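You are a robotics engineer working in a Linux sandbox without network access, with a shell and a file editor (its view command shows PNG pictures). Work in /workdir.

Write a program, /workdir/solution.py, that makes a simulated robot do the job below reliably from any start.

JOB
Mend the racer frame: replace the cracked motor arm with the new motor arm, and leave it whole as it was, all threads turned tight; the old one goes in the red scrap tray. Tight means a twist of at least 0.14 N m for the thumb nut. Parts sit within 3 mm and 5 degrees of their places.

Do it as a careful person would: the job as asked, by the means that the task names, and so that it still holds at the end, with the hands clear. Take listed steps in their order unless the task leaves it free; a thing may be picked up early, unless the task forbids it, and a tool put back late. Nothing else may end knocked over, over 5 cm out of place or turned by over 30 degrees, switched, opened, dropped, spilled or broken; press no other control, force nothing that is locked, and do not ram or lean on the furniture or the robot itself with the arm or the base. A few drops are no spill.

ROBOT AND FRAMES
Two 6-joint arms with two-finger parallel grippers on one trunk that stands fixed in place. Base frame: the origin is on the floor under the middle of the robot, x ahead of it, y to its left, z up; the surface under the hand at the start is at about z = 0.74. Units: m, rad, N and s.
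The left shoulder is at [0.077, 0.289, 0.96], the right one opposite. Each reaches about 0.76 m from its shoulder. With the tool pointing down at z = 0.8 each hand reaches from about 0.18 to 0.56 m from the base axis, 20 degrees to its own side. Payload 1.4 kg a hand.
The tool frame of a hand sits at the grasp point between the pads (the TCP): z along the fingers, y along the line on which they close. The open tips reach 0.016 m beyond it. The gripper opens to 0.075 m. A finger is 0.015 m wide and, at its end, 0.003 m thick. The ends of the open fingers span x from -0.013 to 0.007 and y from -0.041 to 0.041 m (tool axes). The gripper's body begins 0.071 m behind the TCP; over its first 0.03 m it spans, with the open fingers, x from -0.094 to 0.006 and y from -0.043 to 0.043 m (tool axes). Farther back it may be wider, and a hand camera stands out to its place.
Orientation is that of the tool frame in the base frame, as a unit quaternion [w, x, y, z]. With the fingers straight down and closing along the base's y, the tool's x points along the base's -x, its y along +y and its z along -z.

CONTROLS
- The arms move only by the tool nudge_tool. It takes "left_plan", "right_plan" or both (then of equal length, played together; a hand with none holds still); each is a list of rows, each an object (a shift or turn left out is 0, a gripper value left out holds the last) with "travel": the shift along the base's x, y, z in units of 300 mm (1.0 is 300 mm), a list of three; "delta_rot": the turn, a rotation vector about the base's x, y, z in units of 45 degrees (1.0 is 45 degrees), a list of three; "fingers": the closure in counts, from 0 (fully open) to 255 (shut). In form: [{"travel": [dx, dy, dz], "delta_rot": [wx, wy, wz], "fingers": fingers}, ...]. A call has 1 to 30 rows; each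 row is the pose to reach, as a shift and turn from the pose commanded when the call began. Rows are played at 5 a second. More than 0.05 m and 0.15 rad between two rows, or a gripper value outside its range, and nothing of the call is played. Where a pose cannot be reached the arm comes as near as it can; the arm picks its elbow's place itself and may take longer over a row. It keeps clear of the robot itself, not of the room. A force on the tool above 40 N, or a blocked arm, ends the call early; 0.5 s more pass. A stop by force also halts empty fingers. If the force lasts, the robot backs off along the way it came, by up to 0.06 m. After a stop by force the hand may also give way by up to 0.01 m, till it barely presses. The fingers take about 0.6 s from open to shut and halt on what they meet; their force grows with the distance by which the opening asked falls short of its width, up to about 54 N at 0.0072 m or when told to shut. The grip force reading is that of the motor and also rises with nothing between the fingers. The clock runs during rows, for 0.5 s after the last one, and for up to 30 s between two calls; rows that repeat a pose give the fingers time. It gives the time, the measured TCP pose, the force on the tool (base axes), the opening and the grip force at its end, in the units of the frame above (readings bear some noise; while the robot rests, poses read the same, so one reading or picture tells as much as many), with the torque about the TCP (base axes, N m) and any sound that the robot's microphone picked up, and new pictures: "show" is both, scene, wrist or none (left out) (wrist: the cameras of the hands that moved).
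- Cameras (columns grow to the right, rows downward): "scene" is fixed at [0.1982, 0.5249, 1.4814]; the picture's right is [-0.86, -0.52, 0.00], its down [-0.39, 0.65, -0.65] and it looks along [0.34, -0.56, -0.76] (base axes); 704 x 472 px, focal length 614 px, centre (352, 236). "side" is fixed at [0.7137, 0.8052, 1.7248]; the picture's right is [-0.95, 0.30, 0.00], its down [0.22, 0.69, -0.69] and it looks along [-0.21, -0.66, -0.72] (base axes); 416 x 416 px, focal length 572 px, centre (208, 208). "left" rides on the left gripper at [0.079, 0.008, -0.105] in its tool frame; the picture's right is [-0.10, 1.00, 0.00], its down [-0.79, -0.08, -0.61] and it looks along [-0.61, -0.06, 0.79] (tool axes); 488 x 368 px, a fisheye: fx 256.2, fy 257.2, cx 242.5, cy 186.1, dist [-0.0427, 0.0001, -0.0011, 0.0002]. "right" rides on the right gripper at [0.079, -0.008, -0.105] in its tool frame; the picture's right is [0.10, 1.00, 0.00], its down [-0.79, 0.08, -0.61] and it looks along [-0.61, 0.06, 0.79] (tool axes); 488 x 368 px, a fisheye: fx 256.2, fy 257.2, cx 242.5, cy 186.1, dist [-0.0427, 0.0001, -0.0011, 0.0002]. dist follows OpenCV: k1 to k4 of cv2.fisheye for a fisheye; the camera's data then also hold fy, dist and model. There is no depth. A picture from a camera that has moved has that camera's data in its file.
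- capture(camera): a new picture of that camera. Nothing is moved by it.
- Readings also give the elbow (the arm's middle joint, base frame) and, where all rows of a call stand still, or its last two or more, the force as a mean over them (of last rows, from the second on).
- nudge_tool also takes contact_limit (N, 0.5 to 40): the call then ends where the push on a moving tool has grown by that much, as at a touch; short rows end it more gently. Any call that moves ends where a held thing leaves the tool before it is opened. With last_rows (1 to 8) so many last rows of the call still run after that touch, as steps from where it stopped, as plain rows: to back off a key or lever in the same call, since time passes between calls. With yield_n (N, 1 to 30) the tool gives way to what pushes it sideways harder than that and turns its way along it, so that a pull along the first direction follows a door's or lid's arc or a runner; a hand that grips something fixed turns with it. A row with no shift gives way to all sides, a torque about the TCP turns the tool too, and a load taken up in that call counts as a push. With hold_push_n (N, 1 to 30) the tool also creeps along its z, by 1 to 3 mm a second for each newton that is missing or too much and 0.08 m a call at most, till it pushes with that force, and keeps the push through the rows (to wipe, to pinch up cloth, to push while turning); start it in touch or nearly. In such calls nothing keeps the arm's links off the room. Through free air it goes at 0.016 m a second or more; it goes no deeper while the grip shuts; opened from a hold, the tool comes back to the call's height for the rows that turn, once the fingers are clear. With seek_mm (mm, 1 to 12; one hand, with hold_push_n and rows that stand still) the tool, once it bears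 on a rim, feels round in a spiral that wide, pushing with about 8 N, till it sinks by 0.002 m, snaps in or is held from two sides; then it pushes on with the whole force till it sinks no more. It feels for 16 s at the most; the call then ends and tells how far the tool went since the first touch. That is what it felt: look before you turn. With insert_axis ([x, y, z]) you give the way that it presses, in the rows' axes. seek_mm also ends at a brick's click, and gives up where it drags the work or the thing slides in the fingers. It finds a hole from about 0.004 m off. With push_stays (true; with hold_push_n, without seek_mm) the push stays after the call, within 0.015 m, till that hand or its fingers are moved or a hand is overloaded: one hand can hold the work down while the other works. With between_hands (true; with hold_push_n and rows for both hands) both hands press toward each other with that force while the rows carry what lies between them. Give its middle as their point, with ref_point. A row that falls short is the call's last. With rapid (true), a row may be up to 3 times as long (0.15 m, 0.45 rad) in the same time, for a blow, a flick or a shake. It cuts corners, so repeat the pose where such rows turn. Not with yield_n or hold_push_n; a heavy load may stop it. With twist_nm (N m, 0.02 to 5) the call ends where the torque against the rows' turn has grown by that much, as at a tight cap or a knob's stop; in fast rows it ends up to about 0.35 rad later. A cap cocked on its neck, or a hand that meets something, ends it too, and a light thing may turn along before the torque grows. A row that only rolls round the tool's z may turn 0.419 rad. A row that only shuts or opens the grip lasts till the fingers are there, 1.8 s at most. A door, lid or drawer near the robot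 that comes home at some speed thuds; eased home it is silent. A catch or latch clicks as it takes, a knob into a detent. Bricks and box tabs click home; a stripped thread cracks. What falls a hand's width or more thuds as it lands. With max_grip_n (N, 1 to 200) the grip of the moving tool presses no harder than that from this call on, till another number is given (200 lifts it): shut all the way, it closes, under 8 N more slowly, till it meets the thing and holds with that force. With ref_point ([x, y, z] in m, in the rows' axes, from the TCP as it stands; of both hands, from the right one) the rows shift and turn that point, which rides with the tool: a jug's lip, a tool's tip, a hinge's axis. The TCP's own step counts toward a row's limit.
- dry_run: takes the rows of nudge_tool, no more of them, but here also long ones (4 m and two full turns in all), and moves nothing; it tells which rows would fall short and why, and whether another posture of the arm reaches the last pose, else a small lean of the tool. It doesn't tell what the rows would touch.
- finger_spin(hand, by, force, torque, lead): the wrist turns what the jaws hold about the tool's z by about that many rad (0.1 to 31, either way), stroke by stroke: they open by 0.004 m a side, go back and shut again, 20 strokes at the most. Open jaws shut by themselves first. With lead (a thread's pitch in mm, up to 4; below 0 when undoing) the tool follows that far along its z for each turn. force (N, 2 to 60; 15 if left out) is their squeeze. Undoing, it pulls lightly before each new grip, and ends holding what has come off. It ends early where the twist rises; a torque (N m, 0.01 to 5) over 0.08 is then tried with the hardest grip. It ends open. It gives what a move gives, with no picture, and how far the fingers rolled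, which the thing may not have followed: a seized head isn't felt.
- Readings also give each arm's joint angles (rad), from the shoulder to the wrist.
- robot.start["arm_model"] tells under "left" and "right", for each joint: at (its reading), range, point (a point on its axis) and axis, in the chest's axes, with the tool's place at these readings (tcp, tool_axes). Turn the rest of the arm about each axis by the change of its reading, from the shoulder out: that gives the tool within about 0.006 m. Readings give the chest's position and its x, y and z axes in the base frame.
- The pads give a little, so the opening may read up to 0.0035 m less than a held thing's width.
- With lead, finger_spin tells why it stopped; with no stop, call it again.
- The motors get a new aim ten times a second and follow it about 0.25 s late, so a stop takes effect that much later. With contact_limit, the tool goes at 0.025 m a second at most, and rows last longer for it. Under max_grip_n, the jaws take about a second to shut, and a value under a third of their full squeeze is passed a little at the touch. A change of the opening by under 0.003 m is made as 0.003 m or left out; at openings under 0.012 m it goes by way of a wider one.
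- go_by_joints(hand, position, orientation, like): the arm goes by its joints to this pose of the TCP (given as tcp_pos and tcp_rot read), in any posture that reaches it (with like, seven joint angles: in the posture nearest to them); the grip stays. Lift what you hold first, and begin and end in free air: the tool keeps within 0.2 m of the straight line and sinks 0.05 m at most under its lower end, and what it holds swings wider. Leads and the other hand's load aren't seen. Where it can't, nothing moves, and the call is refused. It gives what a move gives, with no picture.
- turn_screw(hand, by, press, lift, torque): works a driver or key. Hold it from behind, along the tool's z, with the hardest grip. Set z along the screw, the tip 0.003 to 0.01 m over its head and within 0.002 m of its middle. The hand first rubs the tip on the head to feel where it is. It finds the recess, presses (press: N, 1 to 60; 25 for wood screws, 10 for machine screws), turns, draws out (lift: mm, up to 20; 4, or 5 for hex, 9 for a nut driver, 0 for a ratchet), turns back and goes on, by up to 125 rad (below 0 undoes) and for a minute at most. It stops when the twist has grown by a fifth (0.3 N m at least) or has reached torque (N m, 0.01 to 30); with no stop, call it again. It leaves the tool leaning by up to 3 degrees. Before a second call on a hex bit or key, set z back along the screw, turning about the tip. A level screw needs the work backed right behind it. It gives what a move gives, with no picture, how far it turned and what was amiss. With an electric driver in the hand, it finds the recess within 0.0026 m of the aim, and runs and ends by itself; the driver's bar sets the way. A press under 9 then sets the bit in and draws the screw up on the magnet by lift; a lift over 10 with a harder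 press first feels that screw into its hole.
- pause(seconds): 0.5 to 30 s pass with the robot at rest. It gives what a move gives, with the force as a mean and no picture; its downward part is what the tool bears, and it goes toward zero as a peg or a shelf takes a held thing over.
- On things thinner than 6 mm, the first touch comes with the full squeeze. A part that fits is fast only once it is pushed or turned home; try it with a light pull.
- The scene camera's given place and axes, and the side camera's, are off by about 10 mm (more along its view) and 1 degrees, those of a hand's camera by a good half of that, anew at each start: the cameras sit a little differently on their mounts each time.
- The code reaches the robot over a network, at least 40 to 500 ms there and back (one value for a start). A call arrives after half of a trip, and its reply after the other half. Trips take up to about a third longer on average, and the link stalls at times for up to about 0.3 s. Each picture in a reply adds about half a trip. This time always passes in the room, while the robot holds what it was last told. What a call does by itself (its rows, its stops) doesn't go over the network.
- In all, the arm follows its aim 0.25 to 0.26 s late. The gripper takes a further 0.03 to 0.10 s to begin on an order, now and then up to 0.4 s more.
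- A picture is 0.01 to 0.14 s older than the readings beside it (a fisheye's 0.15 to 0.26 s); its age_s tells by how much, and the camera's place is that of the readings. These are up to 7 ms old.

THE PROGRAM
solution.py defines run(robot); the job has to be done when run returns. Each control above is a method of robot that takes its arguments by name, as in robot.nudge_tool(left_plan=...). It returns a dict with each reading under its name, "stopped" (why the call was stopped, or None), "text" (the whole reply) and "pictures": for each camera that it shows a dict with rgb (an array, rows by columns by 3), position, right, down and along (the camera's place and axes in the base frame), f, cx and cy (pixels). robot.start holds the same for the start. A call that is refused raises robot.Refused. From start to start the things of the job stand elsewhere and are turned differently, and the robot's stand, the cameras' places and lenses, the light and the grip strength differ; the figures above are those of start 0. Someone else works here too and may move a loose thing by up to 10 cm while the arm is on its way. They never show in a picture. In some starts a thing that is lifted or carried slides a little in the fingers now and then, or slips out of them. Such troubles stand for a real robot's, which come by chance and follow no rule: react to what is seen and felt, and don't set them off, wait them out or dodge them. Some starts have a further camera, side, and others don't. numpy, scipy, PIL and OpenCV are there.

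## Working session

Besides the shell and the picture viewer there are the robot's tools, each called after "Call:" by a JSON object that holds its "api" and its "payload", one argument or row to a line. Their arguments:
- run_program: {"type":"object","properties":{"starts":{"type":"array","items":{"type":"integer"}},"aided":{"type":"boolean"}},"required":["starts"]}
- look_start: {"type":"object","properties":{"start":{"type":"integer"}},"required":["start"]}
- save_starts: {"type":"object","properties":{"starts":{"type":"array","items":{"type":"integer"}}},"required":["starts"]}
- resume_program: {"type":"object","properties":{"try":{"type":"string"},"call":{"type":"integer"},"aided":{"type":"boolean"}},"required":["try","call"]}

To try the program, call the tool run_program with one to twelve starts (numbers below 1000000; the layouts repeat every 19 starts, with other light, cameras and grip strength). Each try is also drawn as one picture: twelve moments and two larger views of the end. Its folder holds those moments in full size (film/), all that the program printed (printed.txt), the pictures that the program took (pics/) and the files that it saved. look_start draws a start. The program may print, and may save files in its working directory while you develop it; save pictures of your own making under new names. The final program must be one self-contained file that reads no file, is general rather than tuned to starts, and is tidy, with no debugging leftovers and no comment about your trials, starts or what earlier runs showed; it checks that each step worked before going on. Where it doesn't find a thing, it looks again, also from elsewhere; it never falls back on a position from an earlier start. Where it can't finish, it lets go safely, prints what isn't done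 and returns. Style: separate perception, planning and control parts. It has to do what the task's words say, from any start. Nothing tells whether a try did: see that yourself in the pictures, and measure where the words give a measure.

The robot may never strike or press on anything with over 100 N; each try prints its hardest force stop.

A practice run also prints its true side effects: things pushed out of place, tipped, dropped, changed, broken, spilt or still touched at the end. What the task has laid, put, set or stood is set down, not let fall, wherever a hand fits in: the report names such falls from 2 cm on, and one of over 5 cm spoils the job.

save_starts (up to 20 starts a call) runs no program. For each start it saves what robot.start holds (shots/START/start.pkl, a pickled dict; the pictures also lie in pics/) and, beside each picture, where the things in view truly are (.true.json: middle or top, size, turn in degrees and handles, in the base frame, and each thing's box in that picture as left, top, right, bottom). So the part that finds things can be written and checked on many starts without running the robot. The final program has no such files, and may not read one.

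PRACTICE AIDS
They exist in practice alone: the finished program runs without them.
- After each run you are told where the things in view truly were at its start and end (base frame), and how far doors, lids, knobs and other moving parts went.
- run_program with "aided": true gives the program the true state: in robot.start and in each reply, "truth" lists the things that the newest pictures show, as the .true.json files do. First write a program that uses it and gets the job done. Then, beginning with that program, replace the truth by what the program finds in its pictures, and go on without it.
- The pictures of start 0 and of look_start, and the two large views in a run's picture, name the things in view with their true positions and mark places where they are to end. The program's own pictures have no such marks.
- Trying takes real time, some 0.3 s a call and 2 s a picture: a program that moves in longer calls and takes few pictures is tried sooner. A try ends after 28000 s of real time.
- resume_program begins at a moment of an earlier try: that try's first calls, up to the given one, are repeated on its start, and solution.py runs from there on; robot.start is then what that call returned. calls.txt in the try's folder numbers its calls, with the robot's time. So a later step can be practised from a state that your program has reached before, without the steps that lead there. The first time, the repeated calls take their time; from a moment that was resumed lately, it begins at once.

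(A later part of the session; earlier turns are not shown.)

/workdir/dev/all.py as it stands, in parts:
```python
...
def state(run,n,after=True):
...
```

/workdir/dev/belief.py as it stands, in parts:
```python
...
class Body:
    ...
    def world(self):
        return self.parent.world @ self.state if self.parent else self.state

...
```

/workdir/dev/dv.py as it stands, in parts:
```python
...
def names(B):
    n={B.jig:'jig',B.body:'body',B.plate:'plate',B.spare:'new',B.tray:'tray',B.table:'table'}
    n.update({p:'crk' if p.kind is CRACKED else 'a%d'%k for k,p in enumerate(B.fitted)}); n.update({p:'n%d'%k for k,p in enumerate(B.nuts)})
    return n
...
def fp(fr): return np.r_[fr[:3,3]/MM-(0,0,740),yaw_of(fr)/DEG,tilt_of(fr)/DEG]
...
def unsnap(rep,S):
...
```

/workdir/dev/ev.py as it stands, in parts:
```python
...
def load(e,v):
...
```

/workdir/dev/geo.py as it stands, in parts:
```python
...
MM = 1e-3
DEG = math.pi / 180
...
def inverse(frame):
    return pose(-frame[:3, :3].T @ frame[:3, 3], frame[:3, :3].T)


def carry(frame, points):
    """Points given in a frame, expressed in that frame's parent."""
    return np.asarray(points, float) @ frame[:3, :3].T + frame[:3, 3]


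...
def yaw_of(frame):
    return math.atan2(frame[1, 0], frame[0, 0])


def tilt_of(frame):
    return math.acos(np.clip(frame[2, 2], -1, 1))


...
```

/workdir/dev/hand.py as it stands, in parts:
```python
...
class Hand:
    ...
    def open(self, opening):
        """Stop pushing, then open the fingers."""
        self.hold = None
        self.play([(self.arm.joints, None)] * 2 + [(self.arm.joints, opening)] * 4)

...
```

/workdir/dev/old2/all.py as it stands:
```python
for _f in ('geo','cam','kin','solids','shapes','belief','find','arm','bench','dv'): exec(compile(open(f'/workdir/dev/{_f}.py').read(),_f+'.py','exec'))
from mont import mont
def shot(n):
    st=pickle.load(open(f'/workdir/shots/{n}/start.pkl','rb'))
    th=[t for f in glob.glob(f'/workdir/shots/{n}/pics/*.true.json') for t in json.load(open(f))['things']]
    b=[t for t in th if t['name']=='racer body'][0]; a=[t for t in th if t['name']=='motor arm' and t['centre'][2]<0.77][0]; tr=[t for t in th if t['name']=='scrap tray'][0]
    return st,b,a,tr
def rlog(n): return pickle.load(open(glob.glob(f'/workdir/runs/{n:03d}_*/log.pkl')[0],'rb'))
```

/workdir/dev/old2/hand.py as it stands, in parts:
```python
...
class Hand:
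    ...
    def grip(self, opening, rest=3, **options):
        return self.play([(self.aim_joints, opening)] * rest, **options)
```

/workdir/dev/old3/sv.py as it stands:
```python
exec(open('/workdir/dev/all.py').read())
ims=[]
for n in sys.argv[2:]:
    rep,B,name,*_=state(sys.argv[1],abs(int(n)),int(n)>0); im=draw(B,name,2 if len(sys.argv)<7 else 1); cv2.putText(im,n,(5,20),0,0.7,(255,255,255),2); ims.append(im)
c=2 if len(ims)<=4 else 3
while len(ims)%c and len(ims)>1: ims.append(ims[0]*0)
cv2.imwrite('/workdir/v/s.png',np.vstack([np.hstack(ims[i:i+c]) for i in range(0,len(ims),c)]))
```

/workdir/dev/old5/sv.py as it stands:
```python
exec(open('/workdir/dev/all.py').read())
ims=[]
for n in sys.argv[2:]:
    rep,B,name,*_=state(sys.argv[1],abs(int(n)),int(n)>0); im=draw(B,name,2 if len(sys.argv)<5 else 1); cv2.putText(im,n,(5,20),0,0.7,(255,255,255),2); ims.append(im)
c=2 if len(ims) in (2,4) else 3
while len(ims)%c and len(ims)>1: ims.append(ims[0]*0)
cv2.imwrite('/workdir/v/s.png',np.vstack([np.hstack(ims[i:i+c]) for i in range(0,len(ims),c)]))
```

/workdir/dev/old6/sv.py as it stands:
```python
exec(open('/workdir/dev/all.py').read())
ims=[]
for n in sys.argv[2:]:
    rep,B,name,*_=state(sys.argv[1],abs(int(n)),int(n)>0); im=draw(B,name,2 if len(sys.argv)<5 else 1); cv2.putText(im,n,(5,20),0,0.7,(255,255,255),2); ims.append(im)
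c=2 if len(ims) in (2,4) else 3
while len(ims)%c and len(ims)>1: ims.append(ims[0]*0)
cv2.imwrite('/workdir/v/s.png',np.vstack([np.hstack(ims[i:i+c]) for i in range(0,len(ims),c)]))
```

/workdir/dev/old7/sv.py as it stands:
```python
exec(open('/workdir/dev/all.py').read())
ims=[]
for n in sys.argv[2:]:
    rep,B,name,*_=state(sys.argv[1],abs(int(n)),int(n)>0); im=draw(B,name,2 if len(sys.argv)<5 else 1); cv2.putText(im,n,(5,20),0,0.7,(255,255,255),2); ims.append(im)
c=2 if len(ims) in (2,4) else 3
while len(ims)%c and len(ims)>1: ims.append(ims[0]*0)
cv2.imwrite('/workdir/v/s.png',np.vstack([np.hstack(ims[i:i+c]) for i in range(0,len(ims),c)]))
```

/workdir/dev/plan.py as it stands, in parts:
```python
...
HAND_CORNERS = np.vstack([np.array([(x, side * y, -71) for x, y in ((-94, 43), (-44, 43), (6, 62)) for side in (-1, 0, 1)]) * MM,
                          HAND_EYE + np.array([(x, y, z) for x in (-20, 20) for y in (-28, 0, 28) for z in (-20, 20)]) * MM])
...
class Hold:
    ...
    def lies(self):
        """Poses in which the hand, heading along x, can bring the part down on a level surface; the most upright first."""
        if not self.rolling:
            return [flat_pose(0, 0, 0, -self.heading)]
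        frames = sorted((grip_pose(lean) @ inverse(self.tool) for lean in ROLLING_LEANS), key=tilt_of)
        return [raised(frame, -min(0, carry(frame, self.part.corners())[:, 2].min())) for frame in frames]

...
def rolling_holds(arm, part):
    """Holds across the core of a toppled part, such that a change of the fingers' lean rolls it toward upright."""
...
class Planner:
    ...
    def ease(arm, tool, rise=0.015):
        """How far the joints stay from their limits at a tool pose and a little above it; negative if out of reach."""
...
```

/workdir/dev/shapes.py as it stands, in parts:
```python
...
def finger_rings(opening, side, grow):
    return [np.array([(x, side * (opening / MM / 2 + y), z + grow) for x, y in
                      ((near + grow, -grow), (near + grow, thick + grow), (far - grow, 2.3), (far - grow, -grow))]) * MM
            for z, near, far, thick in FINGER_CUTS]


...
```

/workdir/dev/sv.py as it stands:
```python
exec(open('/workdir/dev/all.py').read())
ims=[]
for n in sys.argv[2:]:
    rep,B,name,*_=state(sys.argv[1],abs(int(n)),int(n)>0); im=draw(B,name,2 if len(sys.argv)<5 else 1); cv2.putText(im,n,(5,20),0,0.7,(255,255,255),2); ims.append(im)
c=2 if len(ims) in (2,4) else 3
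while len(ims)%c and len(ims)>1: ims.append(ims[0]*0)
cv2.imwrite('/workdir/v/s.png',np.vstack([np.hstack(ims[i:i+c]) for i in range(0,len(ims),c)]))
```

```bash
cd /workdir/dev; cat solids.py fit.py; sed -n 1,144p belief.py | grep -n -E "def |class "
```

```text
# Typical look of each material: log brightness, log blue over red, log green over the other two.
LOOKS = {"table": (4.85, 0.29, 0.0), "metal": (5.0, 0.0, 0.0), "dark": (3.9, 0.0, 0.0), "black": (3.2, 0.0, 0.0),
         "green": (4.5, -0.55, 0.8), "purple": (4.15, 0.65, -0.7), "red": (4.65, -1.2, -0.6), "shiny": (4.6, 0.0, 0.0)}
MATERIALS = list(LOOKS) + ["unknown"]
SHINY, UNKNOWN = MATERIALS.index("shiny"), MATERIALS.index("unknown")
LOOK_TABLE = np.array(list(LOOKS.values()))
LOOK_SPREAD = np.array([0.45, 0.12, 0.12])
EDGE_STEP = 2 * MM


def look_of(rgb):
    """Brightness and two hue measures, on log scales so that shade and colour cast become offsets."""
    red, green, blue = np.moveaxis(np.log(rgb + 8.0), -1, 0)
    return np.stack([np.log(rgb.mean(-1) + 8.0), blue - red, green - (red + blue) / 2], -1)


def circle(x, y, z, radius, count=None):
    """Points and tangents around a level circle."""
    count = count or max(12, round(2 * math.pi * radius / EDGE_STEP * 1.5))
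    angles = np.arange(count) * 2 * math.pi / count
    spokes = np.column_stack([np.cos(angles), np.sin(angles), np.zeros(count)])
    return (x, y, z) + spokes * radius, np.cross((0, 0, 1), spokes)


class Solid:
    """A convex piece of a model, perhaps with upright holes, and sample points along its sharp edges."""

    def __init__(self, corners, material, lines=(), holes=()):
        self.corners = corners = np.asarray(corners, float)
        self.planes = np.unique(ConvexHull(corners).equations.round(9), axis=0)
        self.middle = (corners.min(0) + corners.max(0)) / 2
        self.radius = np.linalg.norm(corners - self.middle, axis=1).max()
        self.material, self.holes = MATERIALS.index(material), np.array(holes).reshape(-1, 3) * MM
        edges = [(np.empty((0, 3)), np.empty((0, 3)))]
        for start, end in lines:
            count = max(1, round(np.linalg.norm(end - start) / EDGE_STEP))
            edges.append((start + ((np.arange(count) + 0.5) / count)[:, None] * (end - start),
                          np.tile(unit(end - start), (count, 1))))
        edges += [circle(x, y, z, radius) for x, y, radius in self.holes for z in (corners[:, 2].min(), corners[:, 2].max())]
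        self.points, self.tangents = map(np.vstack, zip(*edges))

    def edges(self, eye):
        return self.points, self.tangents

    def hits(self, eye, rays):
        """Which rays from the eye meet the solid, and how far they run before they do."""
        offset = self.middle - eye
        along = rays @ offset
        near = np.flatnonzero((offset @ offset - along ** 2 < self.radius ** 2) & (along > -self.radius))
        if not len(near):
            return near, near
        rays = rays[near]
        slope = rays @ self.planes[:, :3].T + 1e-12
        crossing = -(self.planes[:, :3] @ eye + self.planes[:, 3]) / slope
        enter = np.where(slope < 0, crossing, -np.inf).max(1)
        leave = np.where(slope > 0, crossing, np.inf).min(1)
        for x, y, radius in self.holes:
            spot = eye[:2] + enter[:, None] * rays[:, :2] - (x, y)
            room = np.maximum(radius ** 2 - (spot ** 2).sum(1), 0)
            speed, drift = (rays[:, :2] ** 2).sum(1) + 1e-12, (spot * rays[:, :2]).sum(1)
            enter = enter + (room > 0) * (np.sqrt(drift ** 2 + speed * room) - drift) / speed
        met = (enter < leave) & (enter > 0)
        return near[met], enter[met]


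class Block(Solid):
    """An upright box, given by its spans in millimetres and a turn about z."""

    def __init__(self, xs, ys, zs, material, yaw=0.0, holes=()):
        ring = [(xs[0], ys[0]), (xs[1], ys[0]), (xs[1], ys[1]), (xs[0], ys[1])]
        low, high = (np.array([(x, y, z) for x, y in ring]) * MM @ turn((0, 0, yaw)).T for z in zs)
        lines = [(rim[i - 1], rim[i]) for rim in (low, high) for i in range(4)] + list(zip(low, high))
        super().__init__(np.vstack([low, high]), material, () if material in ("unknown", "table") else lines, holes)


class Drum(Solid):
    """An upright cylinder, given in millimetres."""

    def __init__(self, x, y, radius, zs, material):
        self.axis, self.rim, self.zs = np.array([x, y]) * MM, radius * MM, np.array(zs) * MM
        super().__init__(np.vstack([circle(*self.axis, z, self.rim * 1.006, 20)[0] for z in self.zs]), material)
        if self.material != UNKNOWN:
            self.points, self.tangents = map(np.vstack, zip(*[circle(*self.axis, z, self.rim) for z in self.zs]))

    def edges(self, eye):
        offset = eye[:2] - self.axis
        count = round((self.zs[1] - self.zs[0]) / EDGE_STEP * 1.5)
        if self.material == UNKNOWN or not count or np.linalg.norm(offset) < 1.5 * self.rim:
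            return self.points, self.tangents
        half = math.acos(self.rim / np.linalg.norm(offset))
        heights = self.zs[0] + (np.arange(count) + 0.5) / count * (self.zs[1] - self.zs[0])
        sides = [(self.axis[0] + self.rim * math.cos(angle), self.axis[1] + self.rim * math.sin(angle), z)
                 for angle in math.atan2(offset[1], offset[0]) + np.array([-half, half]) for z in heights]
        return np.vstack([self.points, sides]), np.vstack([self.tangents, np.tile((0, 0, 1), (2 * count, 1))])


def first_hits(shapes, frames, rays):
    """Depth and material of what each camera ray meets first, for shapes at poses in the camera's frame."""
    depth, material = np.full(len(rays), np.inf), np.full(len(rays), UNKNOWN)
    for shape, frame in zip(shapes, frames):
        eye, local = inverse(frame)[:3, 3], rays @ frame[:3, :3]
        for solid in shape:
            which, reach = solid.hits(eye, local)
            nearer = reach < depth[which]
            depth[which[nearer]], material[which[nearer]] = reach[nearer], solid.material
    return depth, material


class Outline:
    """The edges that a picture should show of the first few shapes, each with the change of look expected across it."""

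    def __init__(self, view, shapes, frames, count):
        edges = [(*solid.edges(inverse(frames[number])[:3, 3]), number, solid.material)
                 for number in range(count) for solid in shapes[number]]
        self.view = view
        self.points, tangents = (np.vstack([edge[k] for edge in edges]) for k in (0, 1))
        self.owner, own = (np.concatenate([np.full(len(edge[0]), edge[k]) for edge in edges]) for k in (2, 3))
        seen = self.seen(frames)
        pixels = view.project(seen)
        keep = np.flatnonzero(view.shows(pixels, 7) & (seen[:, 2] > 0))
        ahead = seen[keep] + 1e-4 * np.einsum("eij,ej->ei", frames[self.owner[keep], :3, :3], tangents[keep])
        normals = unit(view.project(ahead) - pixels[keep])[:, ::-1] * (1, -1)
        probes = pixels[keep] + normals * np.array([0, -0.8, 0.8, -2.2, 2.2])[:, None, None]
        depth, material = (hit.reshape(5, -1) for hit in first_hits(shapes, frames, view.rays(probes.reshape(-1, 2))))
        plain = ((depth[0] > np.linalg.norm(seen[keep], axis=1) - 0.7 * MM) & (material[1] != material[2])
                 & (material[1] == material[3]) & (material[2] == material[4])
                 & (material[1:3] == own[keep]).any(0) & (material[1:3] != UNKNOWN).all(0))
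        self.points, self.owner, self.normals = self.points[keep[plain]], self.owner[keep[plain]], normals[plain]
        sides = material[1:3, plain]
        self.either_way = (sides == SHINY).any(0)
        change = LOOK_TABLE[sides[1]] - LOOK_TABLE[sides[0]]
        weights = change / LOOK_SPREAD ** 2
        self.weights = weights / (weights * change).sum(1, keepdims=True)

    def thin_out(self, most):
        step = max(1, math.ceil(len(self.points) / most))
        for name in ("points", "owner", "normals", "either_way", "weights"):
            setattr(self, name, getattr(self, name)[::step])

    def seen(self, frames):
        frames = frames[self.owner]
        return np.einsum("eij,ej->ei", frames[:, :3, :3], self.points) + frames[:, :3, 3]

    def _rise(self, change):
        """How much of the expected change of look is there, for changes of the shape (edges, trials, 3)."""
        return np.where(self.either_way[:, None], np.linalg.norm(change / LOOK_SPREAD, axis=-1),
                        np.einsum("etc,ec->et", change, self.weights))

    def support(self, pixels):
        """How well the picture shows each edge at trial pixels of the shape (edges, trials, 2), from 0 to 1."""
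        step = 1.8 * self.normals[:, None]
        change = look_of(self.view.sample(pixels + step)) - look_of(self.view.sample(pixels - step))
        return np.clip(self._rise(change) / 0.6, 0, 1) * self.view.shows(pixels)

    def match(self, frames, reach):
        """The picture's edge near each model edge, within a reach in pixels, and how clear it is."""
        pixels, rows = self.view.project(self.seen(frames)), np.arange(len(self.points))[:, None]
        steps = np.arange(-reach - 3.5, reach + 3.6, 0.5)
        line = pixels[:, None] + steps[:, None] * self.normals[:, None]
        aside = self.normals[:, None, ::-1] * (1, -1)
        colours = sum(self.view.sample(line + shift * aside) for shift in (-0.8, 0, 0.8)) / 3
        looks = look_of(colours)
        rise = self._rise(looks[:, 6:] - looks[:, :-6])[:, 4:-4]
        score = np.sqrt(np.clip(rise, 0, 1.5)) * np.exp(-0.5 * (steps[7:-7] / (1.3 * reach)) ** 2)
        best = score.argmax(1)[:, None]
        around = colours[rows, best + 7 + np.arange(-5, 6)]
        slope = np.einsum("etc,ec->et", np.diff(around, axis=1), unit(around[:, 8] - around[:, 2]))
        slope = np.maximum(slope - 0.35 * slope.max(1, keepdims=True), 0)
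        offset = steps[best[:, 0] + 7] + slope @ np.arange(-2.25, 2.3, 0.5) / (slope.sum(1) + 1e-9)
        return pixels + offset[:, None] * self.normals, ramp(rise[rows, best][:, 0], 0.15, 0.5)

    def gaps(self, frames, found):
        """Distance in pixels from each found edge to the model's, and its slope for a twist of the edge's owner."""
        seen = self.seen(frames)
        pixels = self.view.project(seen + np.vstack([np.zeros(3), np.eye(3) * 1e-6])[:, None])
        gaps = ((pixels - found) * self.normals).sum(-1)
        slope = np.einsum("ie,eij->ej", (gaps[1:] - gaps[0]) / 1e-6, frames[self.owner, :3, :3])
        return gaps[0], np.hstack([slope, np.cross(self.points, slope)])


EDGE_NOISE = 0.8
MODEL_SLACK = spread(0.1, 0.05)
WIDE, NEAR = (10, 8, 6, 4, 2.5, 1.5, 1.5), (6, 4, 2.5, 1.5, 1.5)
SEARCH_SIGMAS, SEARCH_STEPS, SEARCH_COUNTS = 4.5, np.array([4.0, 3.0, 3.0]), (3, 16, 20)


class Sighting:
    """A group of bodies in one picture, among others that may hide it: brings the belief in line with its edges."""

    def __init__(self, view, camera, group, others):
        self.view, self.camera, self.belief, self.group = view, camera, camera.belief, group
        self.bodies = group + [body for body in others if body not in group]
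        self.agreeing, self.expected = np.zeros((2, len(group)))

    def frames(self, bodies):
        back = inverse(self.camera.world)
        return np.array([back @ body.world for body in bodies])

    def outline(self):
        return Outline(self.view, [body.shape for body in self.bodies], self.frames(self.bodies), len(self.group))

    @property
    def share(self):
        """The share of the expected edges that the last fit found."""
        return self.agreeing.sum() / max(1, self.expected.sum())

    @property
    def worth(self):
        return self.agreeing.sum() * self.share

    def misses(self, body):
        """Whether the last fit failed to find a body of the group that should have shown."""
        k = self.group.index(body)
        return self.expected[k] >= 12 and self.agreeing[k] < 0.55 * self.expected[k]

    def slack(self, body):
        """How far a fit of the body's outline may be off; a small body's size tells little about its distance."""
        sight = np.r_[unit(carry(inverse(body.world), self.camera.world[:3, 3])), np.zeros(3)]
        return MODEL_SLACK + np.outer(sight, sight) * body.range_slack ** 2

    def guesses(self):
        """Likely changes of the errors under which the picture shows many of the group's edges, the best first."""
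        outline, frames = self.outline(), self.frames(self.group)
        outline.thin_out(250)
        if len(outline.points) < 12:
            return
        seen, slope = outline.seen(frames), self.group[0].slope_against(self.camera)
        values, vectors = np.linalg.eigh(slope @ self.belief.doubt @ slope.T)
        twists = vectors * np.sqrt(np.maximum(values, 0))
        shifts, turns = np.split(adjoint(frames[0]) @ twists, 2)
        motions = shifts.T + np.cross(turns.T, seen[:, None])
        flow = (self.view.project(seen[:, None] + 1e-3 * motions) - self.view.project(seen)[:, None]) / 1e-3
        blur, ways = (found[..., -3:] for found in np.linalg.eigh(np.einsum("eic,ejc->ij", flow, flow) / len(seen)))
        counts = np.minimum(np.round(np.sqrt(np.abs(blur)) * SEARCH_SIGMAS / SEARCH_STEPS), SEARCH_COUNTS)
        grid = np.stack(np.meshgrid(*(np.arange(-n, n + 1) * SEARCH_SIGMAS / max(n, 1) for n in counts)), -1).reshape(-1, 3)
        grid = grid[np.linalg.norm(grid, axis=1) <= SEARCH_SIGMAS]
        trials = grid @ ways.T
        score = outline.support(self.view.project(seen[:, None] + np.einsum("ti,eic->etc", trials, motions))).mean(0)
        score -= 0.003 * (grid ** 2).sum(1)
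        for _ in range(3):
            best = score.argmax()
            if score[best] < 0.15:
                return
            yield self.belief.explain(slope, twists @ trials[best])
            score[(grid - grid[best]) ** 2 @ blur < 6 ** 2] = 0

    def fit(self, change, reaches=NEAR):
        """Refine the belief on the group's edges, beginning at a change of the errors."""
        belief, memory = self.belief, self.belief.remember()
        belief.recall(memory, change)
        doubt, trusted = belief.doubt, np.ones(len(self.group), bool)
        for reach in reaches:
            outline = self.outline()
            if not len(outline.points):
                break
            found, clarity = outline.match(self.frames(self.group), reach)
            slopes = {k: self.group[k].slope_against(self.camera) for k in np.unique(outline.owner) if trusted[k]}
            for _ in range(3):
                gaps, jacobian = outline.gaps(self.frames(self.group), found)
                weights = clarity / (1 + (gaps / (0.3 * reach)) ** 2) / EDGE_NOISE ** 2
                stiffness, pull = np.zeros_like(doubt), np.zeros(len(doubt))
                for k, slope in slopes.items():
                    own = outline.owner == k
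                    weighted = jacobian[own].T * weights[own]
                    soften = slope.T @ np.linalg.inv(np.eye(6) + weighted @ jacobian[own] @ self.slack(self.group[k]))
                    stiffness += soften @ weighted @ jacobian[own] @ slope
                    pull += soften @ weighted @ gaps[own]
                doubt = np.linalg.solve(np.eye(len(doubt)) + memory[1] @ stiffness, memory[1])
                change = doubt @ (stiffness @ change - pull)
                belief.recall(memory, change)
            agree = (np.abs(outline.gaps(self.frames(self.group), found)[0]) < 1.0) & (clarity > 0.3)
            self.agreeing, self.expected = (np.bincount(outline.owner, counted, len(self.group)) for counted in (agree, None))
            trusted = (self.agreeing > 0.4 * self.expected) | (reach > 3)
        belief.doubt = (doubt + doubt.T) / 2

    def confirm(self, changes=None, reaches=NEAR, least=12):
        """Fit from one guess after another. Gives whether one was borne out; if none was, the belief stays."""
        memory = self.belief.remember()
        for change in self.guesses() if changes is None else changes:
            self.fit(change, reaches)
            if self.share > 0.55 and self.agreeing.sum() >= least:
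                return True
            self.belief.recall(memory)
        return False
1:class Belief:
4:    def __init__(self):
7:    def enrol(self, node, covariance):
14:    def loosen(self, node, covariance):
17:    def restate(self, node, rows):
22:    def rows(self, node, matrix):
27:    def remember(self):
30:    def recall(self, memory, change=None):
37:    def gain(self, slope, slack):
40:    def explain(self, slope, twist, slack=spread(0.01, 0.01)):
44:    def impose(self, slope, values, deviations):
51:class Body:
56:    def __init__(self, belief, shape=(), frame=None, parent=None, covariance=np.zeros((6, 6))):
63:    def shifted(state, twist):
67:    def world(self):
70:    def slope(self):
75:    def slope_against(self, other):
78:    def put(self, frame, covariance, parent=None):
84:    def attach(self, parent):
89:    def loosen(self, covariance, frame=np.eye(4)):
93:    def bear_on(self, other, height, point, deviation):
100:class Part(Body):
103:    def __init__(self, belief, kind):
108:    def along(places):
111:    def spine(self):
114:    def holes(self):
117:    def spot(self):
120:    def corners(self):
124:    def askew(self):
128:    def toppled(self):
131:    def within(self, other, half_sizes):
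135:    def lose(self):
140:    def jostle(self, shift, angle):
```

```bash
cd /workdir/dev; python3 sv.py 024_start141 147 149 153 157 158 159 160 161 162; sed -n '/^\[149\] SETBACK/,/\[162\]   hunt/p' ../runs/024_start141/dbg.txt | cut -c1-230
```

```text
[149] SETBACK the thumb nut does not come down
[149] -- park
    search scene receiver box 0.27 [129. 378.   0.  70.   0.]
    search side receiver box 0.81 [324.  78.   0.  85.   0.]
    parking [ 316.6  -38.    14.2 -116.4  104. ]
[151] -- set_down
[152] ok  tip [306.8 -35.6  85.6 -29.1] w20.7 F[1.3 0.9 0.2] n0 36/46 !n0 35/46 racer 281/303 (n1 12/13 plate 31/32) held [-222.4  -90.3   90.6 -116.3  103.9] | thumb true [303 -35  87] y155 t107 err [ 5.1 -0.9  1.7]
[153] ok  tip [310.4 -33.5  21.1 -28.3] w20.7 F[0.  0.6 0.6] n0 39/45 !n0 0/33 racer 239/262 (plate 33/34) held [-218.9  -88.1   26.3 -116.3  104.5] | thumb true [307 -33  24] y157 t107 err [ 4.6 -0.8  0.3]
[154] ok  tip [311.1 -31.9   8.1 -28.7] w20.7 F[-0.7 -1.   3.9] n0 40/45 !n0 39/45 racer 195/222 (crk 6/6 plate 31/51) held [-218.5  -86.2   13.3 -117.1  103.7] | thumb true [308 -32  13] y157 t106 err [ 4.4 -0.3 -1.6]
[154] -- let_go
[156] ok  tip [311.  -32.8  47.7 -28.7] w33.0 F[ 2.   0.4 -0.5] racer 234/267 (plate 30/35)
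[156] -- seek
[156] -- rest
[157] ok  tip [272.3 -26.5 144.6 -13.6] w75.1 F[ 0.9  0.6 -0.4] racer 573/622 (crk 74/82)
[157] -- rest
[158] ok  tip [328.  -75.7 153.7 106.2] w75.1 F[ 0.3 -0.1 -0.4] racer 940/1039 (crk 57/65 n1 62/74 plate 123/158)
[158] -- rest
[159] ok  tip [313.  -33.5 158.7  45.7] w75.1 F[-1.3 -0.5 -0.3] racer 451/510 (crk 22/25 plate 30/34)
[159]   hunt [316. -34.] 0.28 0.26 [318 -39  11] t46;
[159] -- rest
[160] ok  tip [316.3 -40.7  79.  -13.7] w75.1 F[ 1.   0.8 -0.9] racer 424/467 (crk 59/66 plate 3/4)
[160] -- rest
[161] ok  tip [317.4 -42.5  85.  104.8] w75.1 F[ 0.4 -0.3 -0.3] racer 647/702 (crk 66/68 plate 95/104)
[161] -- rest
[162] ok  tip [334.2 -22.8  80.7  44.9] w75.1 F[-0.2 -1.6  0.8] racer 211/211 (crk 9/9)
[162]   hunt [318. -39.] 0.2 0.28 [318 -39  11] t49;
```

View /workdir/v/s.png

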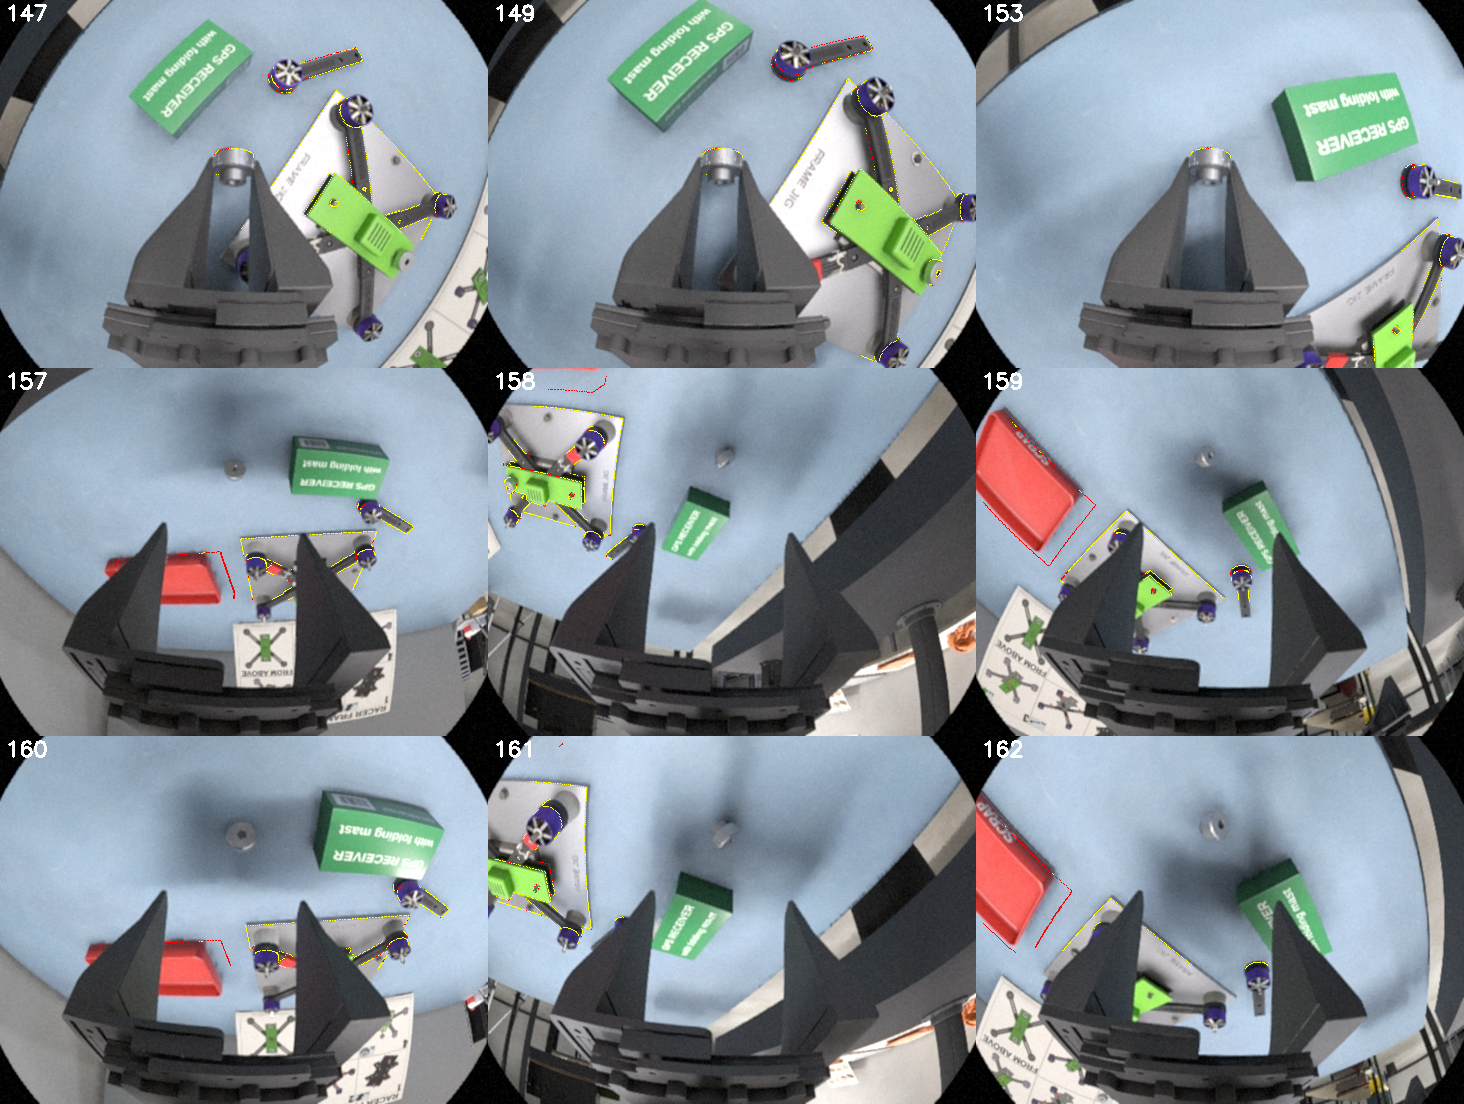

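```bash
cd /workdir/dev; python3 sv.py 024_start138 143 144 145 146 147 148; sed -n '/DROPPED motor arm \[-21/,/SETBACK/p' ../runs/024_start138/dbg.txt | cut -c1-230; sed -n 100,144p belief.py
```

```text
[139] ==== DROPPED motor arm [-21 -64  30] t92
[139] -- seek
[139] -- rest
[140] ok  tip [502.  166.8 145.8 -80.9] w74.7 F[ 2.2 -0.7 -0.8] racer 1103/1295 (crk 37/73 n1 115/115 plate 118/163)
[140] -- rest
[141] ok  tip [478.  100.  147.7  39.1] w74.7 F[ 0.9 -0.8  0.8] racer 1204/1386 (crk 43/69 n1 98/106 plate 96/151)
[141] -- rest
[142] ok  tip [471.  141.7 148.4 -21.2] w74.7 F[ 1.3 -0.7  0.4] racer 1257/1417 (crk 82/112 n1 82/85 plate 189/201)
[142]   hunt [511. 126.] 0.28 0.48 [546  57  19] t91; 0.40 [539  39  13] t115; 0.31 [536  22  19] t47;
[142] -- rest
[143] ok  tip [546.9  76.2  90.7 -86.6] w74.7 F[-3.7  0.4 -1.2] racer 567/786 (crk 19/64 n1 98/104 plate 57/110)
[143] -- rest
[144] ok  tip [530.   46.   85.1  33.5] w74.7 F[-0.2  1.9 -1. ] racer 905/1089 (crk 71/87 n1 4/4 plate 114/150)
[144] -- rest
[145] ok  tip [526.2  67.   85.4 -26.7] w74.7 F[ 2.4 -1.  -0.7] racer 737/900 (crk 94/124 n1 47/50 plate 98/117)
[145]   hunt [546.  57.] 0.2 0.56 [546  57  19] t91; 0.48 [535  37  20] t89;
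[145] -- rest
[146] ok  tip [502.5  67.  106.4 -27.7] w74.7 F[-2.6  1.6 -0.6] racer 976/1133 (crk 84/108 n1 88/93 plate 139/150)
    adopt [442.6  95.2  44.9 -28.   90.7]   | motor true [510  83  30] y-28 t92 err [ 0.5 -4.  -1. ]
    search scene receiver box 0.89 [315. 198.   0.  85.   0.]
    search side receiver box 0.81 [315. 171.   0.  80.   0.]
    any_hold None
[148] SETBACK the motor arm cannot be reached
class Part(Body):
    """A body that can be picked up or moved."""

    def __init__(self, belief, kind):
        super().__init__(belief, kind.shape)
        self.kind, self.range_slack = kind, 8 * MM if kind is NUT else 0.0

    @staticmethod
    def along(places):
        return np.array([(x * MM, 0, 0) for x in places])

    def spine(self):
        return carry(self.world, self.along(self.kind.spine))

    def holes(self):
        return self.along(self.kind.holes)

    def spot(self):
        return carry(self.world, np.array(self.kind.grip.spot) * MM)

    def corners(self):
        return np.vstack([solid.corners for solid in self.kind.fall.shape])

    @property
    def askew(self):
        return tilt_of(self.world) > 4 * DEG

    @property
    def toppled(self):
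        return tilt_of(self.world) > 32 * DEG and self.kind.fall.girth > 0

    def within(self, other, half_sizes):
        """Whether the part lies inside a rectangle about another body's middle."""
        return bool((np.abs(carry(inverse(other.world), self.spine())[:, :2]) < half_sizes).all())

    def lose(self):
        """The part is no longer where it was; its last pose stays as a hint."""
        self.attach(None)
        self.placed = False

    def jostle(self, shift, angle):
        """Allow for a chance movement on the level, in millimetres and degrees."""
        self.loosen(flat_spread(shift, angle), pose(self.holes().mean(0)))

Traceback (most recent call last):
  File "/workdir/dev/sv.py", line 4, in <module>
    rep,B,name,*_=state(sys.argv[1],abs(int(n)),int(n)>0); im=draw(B,name,2 if len(sys.argv)<5 else 1); cv2.putText(im,n,(5,20),0,0.7,(255,255,255),2); ims.append(im)
                  ~~~~~^^^^^^^^^^^^^^^^^^^^^^^^^^^^^^^^^^
  File "<string>", line 18, in state
FileNotFoundError: [Errno 2] No such file or directory: '/workdir/runs/024_start138/snaps/0147.pkl'
```

View /workdir/v/s.png

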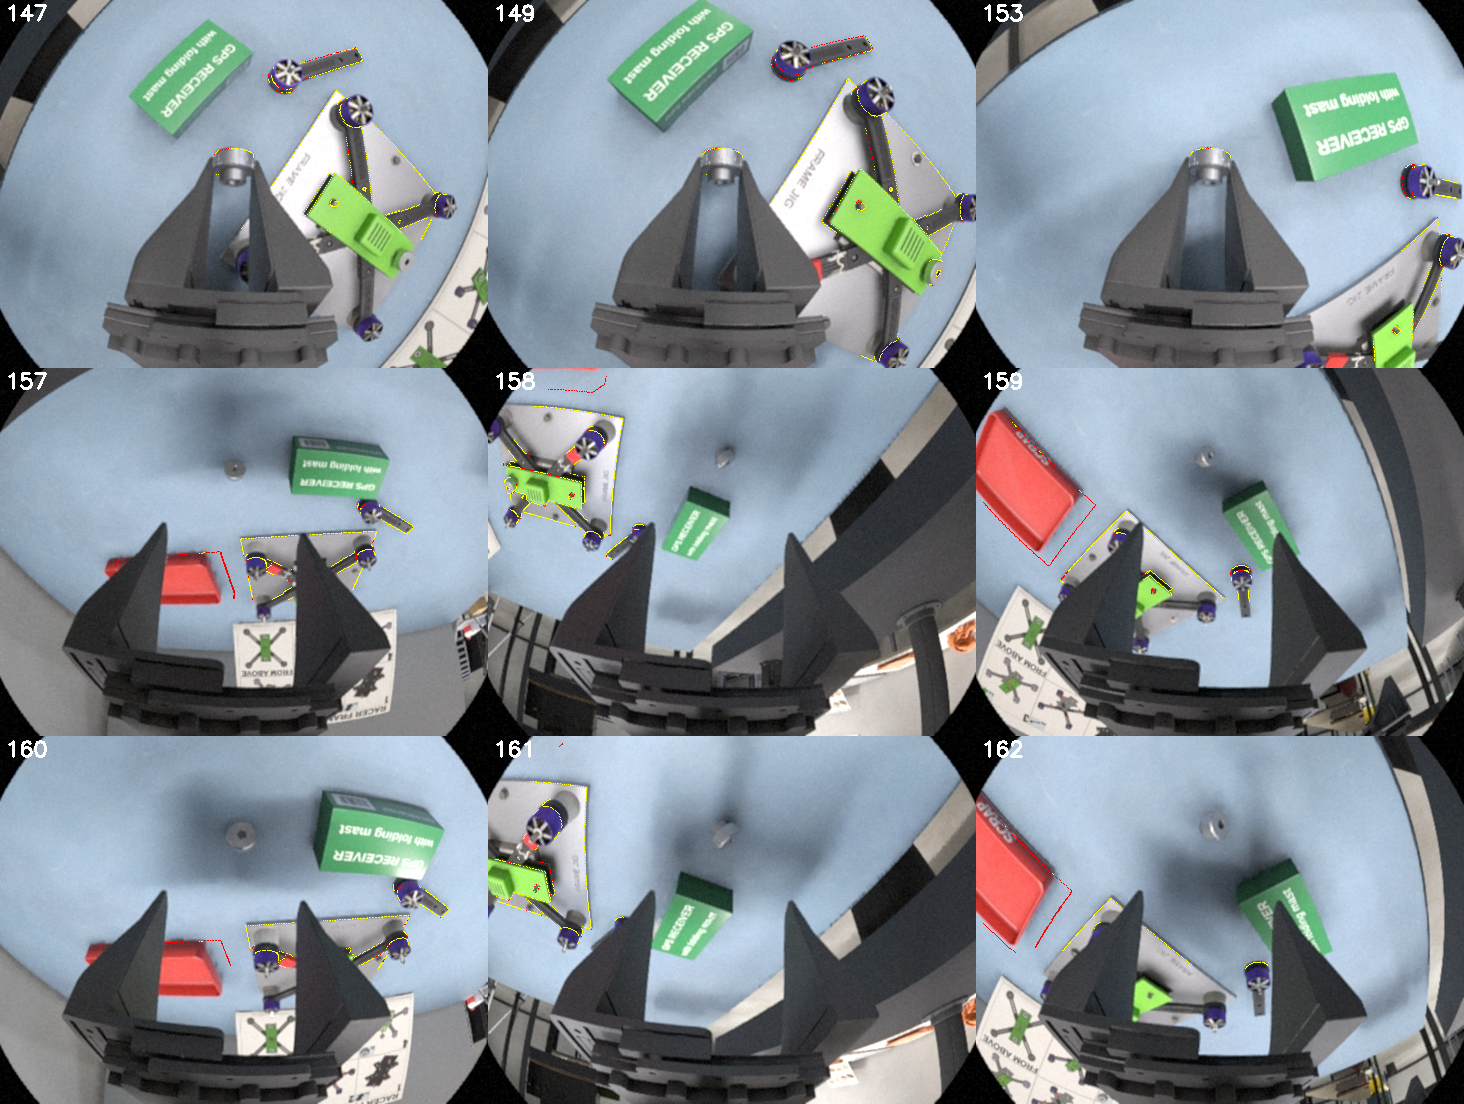

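```bash
cd /workdir/dev; python3 sv.py 024_start138 144 146
```

```text
(no output)
```

View /workdir/v/s.png

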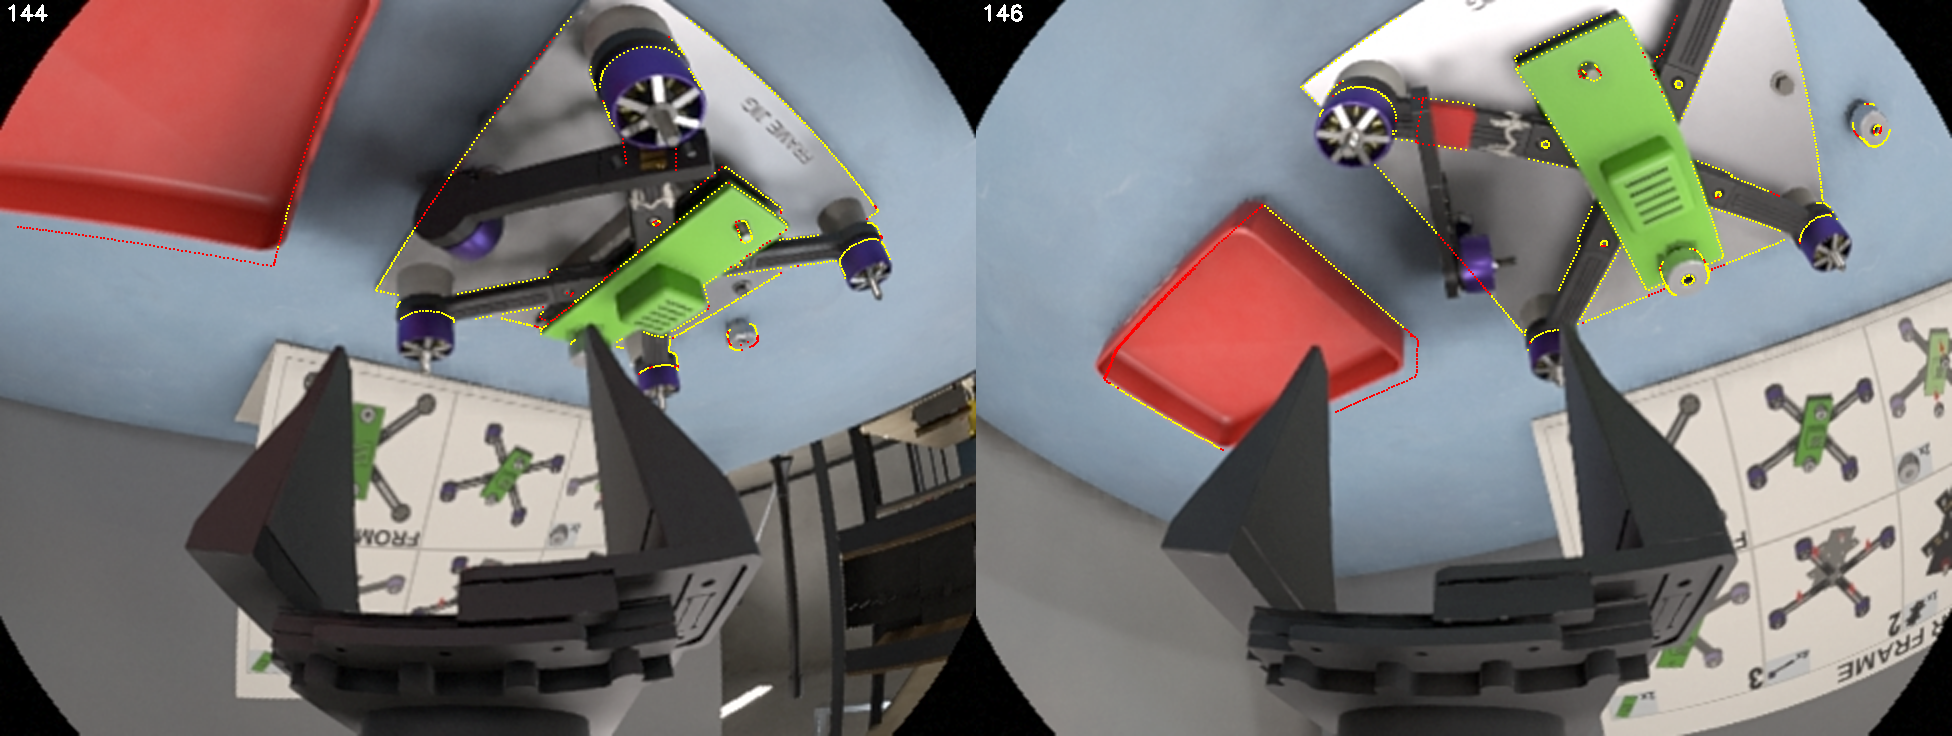

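```bash
cd /workdir/dev; cat > t72.py <<'E'
exec(open('/workdir/dev/all.py').read())
rep,B,name,*_=state('024_start138',146,True)
S=pickle.load(open('/workdir/runs/024_start138/snaps/0149.pkl','rb'))[0]; unsnap(rep,S)
part=B.spare; part.placed=True; print(fp(part.world), np.degrees(np.arcsin(part.world[2,0])))
P=rep.handler.planner
def why(tool,opening):
    rings = np.array([finger_rings(opening, side, 0) for side in (-1, 1)])
    fingers = np.vstack([(rings[:, :-1] + share * np.diff(rings, axis=1)).reshape(-1, 3) for share in (0, 0.25, 0.5, 0.75)])
    points = carry(tool, np.vstack([fingers, HAND_CORNERS])); out=[]
    for thing in B.things:
        if thing is not B.table:
            local = carry(inverse(thing.world), points)
            for k,solid in enumerate(thing.shape):
                d=(local @ solid.planes[:, :3].T + solid.planes[:, 3]).max(1)
                if d.min()<-1*MM: out.append((names(B).get(thing,'leaf/box'),k,round(d.min()/MM,1),'F' if d.argmin()<len(fingers) else 'H'))
    return out
for arm in B.arms.values():
    for h in rolling_holds(arm,part):
        t=part.world@h.tool; print(arm.side,round(yaw_of(part.world@h.frame)/DEG),round(h.lean/DEG),'%.2f'%P.ease(arm,t),round(tilt_of(h.lies()[0])/DEG),why(t,h.grip.opening))
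E
python3 t72.py
```

```text
[442.6  95.2  44.9 -28.   90.7] -13.061505380863252
left 62 -35 -1.00 16 []
left 62 -25 -1.00 26 [('a3', 0, np.float64(-2.1), 'F')]
left 62 -12 -1.00 39 []
left 62 0 -1.00 51 []
left 62 15 -1.00 66 []
left 62 30 -1.00 81 [('new', 0, np.float64(-1.3), 'F')]
left 62 40 -1.00 91 [('new', 0, np.float64(-2.0), 'F')]
left -118 -35 -1.00 91 [('new', 0, np.float64(-2.4), 'F'), ('tray', 1, np.float64(-2.8), 'F')]
left -118 -25 -1.00 81 [('new', 0, np.float64(-2.8), 'F')]
left -118 -12 -1.00 68 [('new', 0, np.float64(-2.4), 'F')]
left -118 0 -1.00 56 [('new', 0, np.float64(-2.5), 'F')]
left -118 15 -1.00 41 [('new', 0, np.float64(-2.4), 'F')]
left -118 30 -1.00 26 []
left -118 40 -1.00 16 []
right 62 -35 -1.00 16 []
right 62 -25 -1.00 26 [('a3', 0, np.float64(-2.1), 'F')]
right 62 -12 -1.00 39 []
right 62 0 -1.00 51 []
right 62 15 -1.00 66 []
right 62 30 -1.00 81 [('new', 0, np.float64(-1.3), 'F')]
right 62 40 0.08 91 [('new', 0, np.float64(-2.0), 'F')]
right -118 -35 -1.00 91 [('new', 0, np.float64(-2.4), 'F'), ('tray', 1, np.float64(-2.8), 'F')]
right -118 -25 -1.00 81 [('new', 0, np.float64(-2.8), 'F')]
right -118 -12 -1.00 68 [('new', 0, np.float64(-2.4), 'F')]
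right -118 0 -1.00 56 [('new', 0, np.float64(-2.5), 'F')]
right -118 15 -1.00 41 [('new', 0, np.float64(-2.4), 'F')]
right -118 30 -1.00 26 []
right -118 40 -1.00 16 []
```

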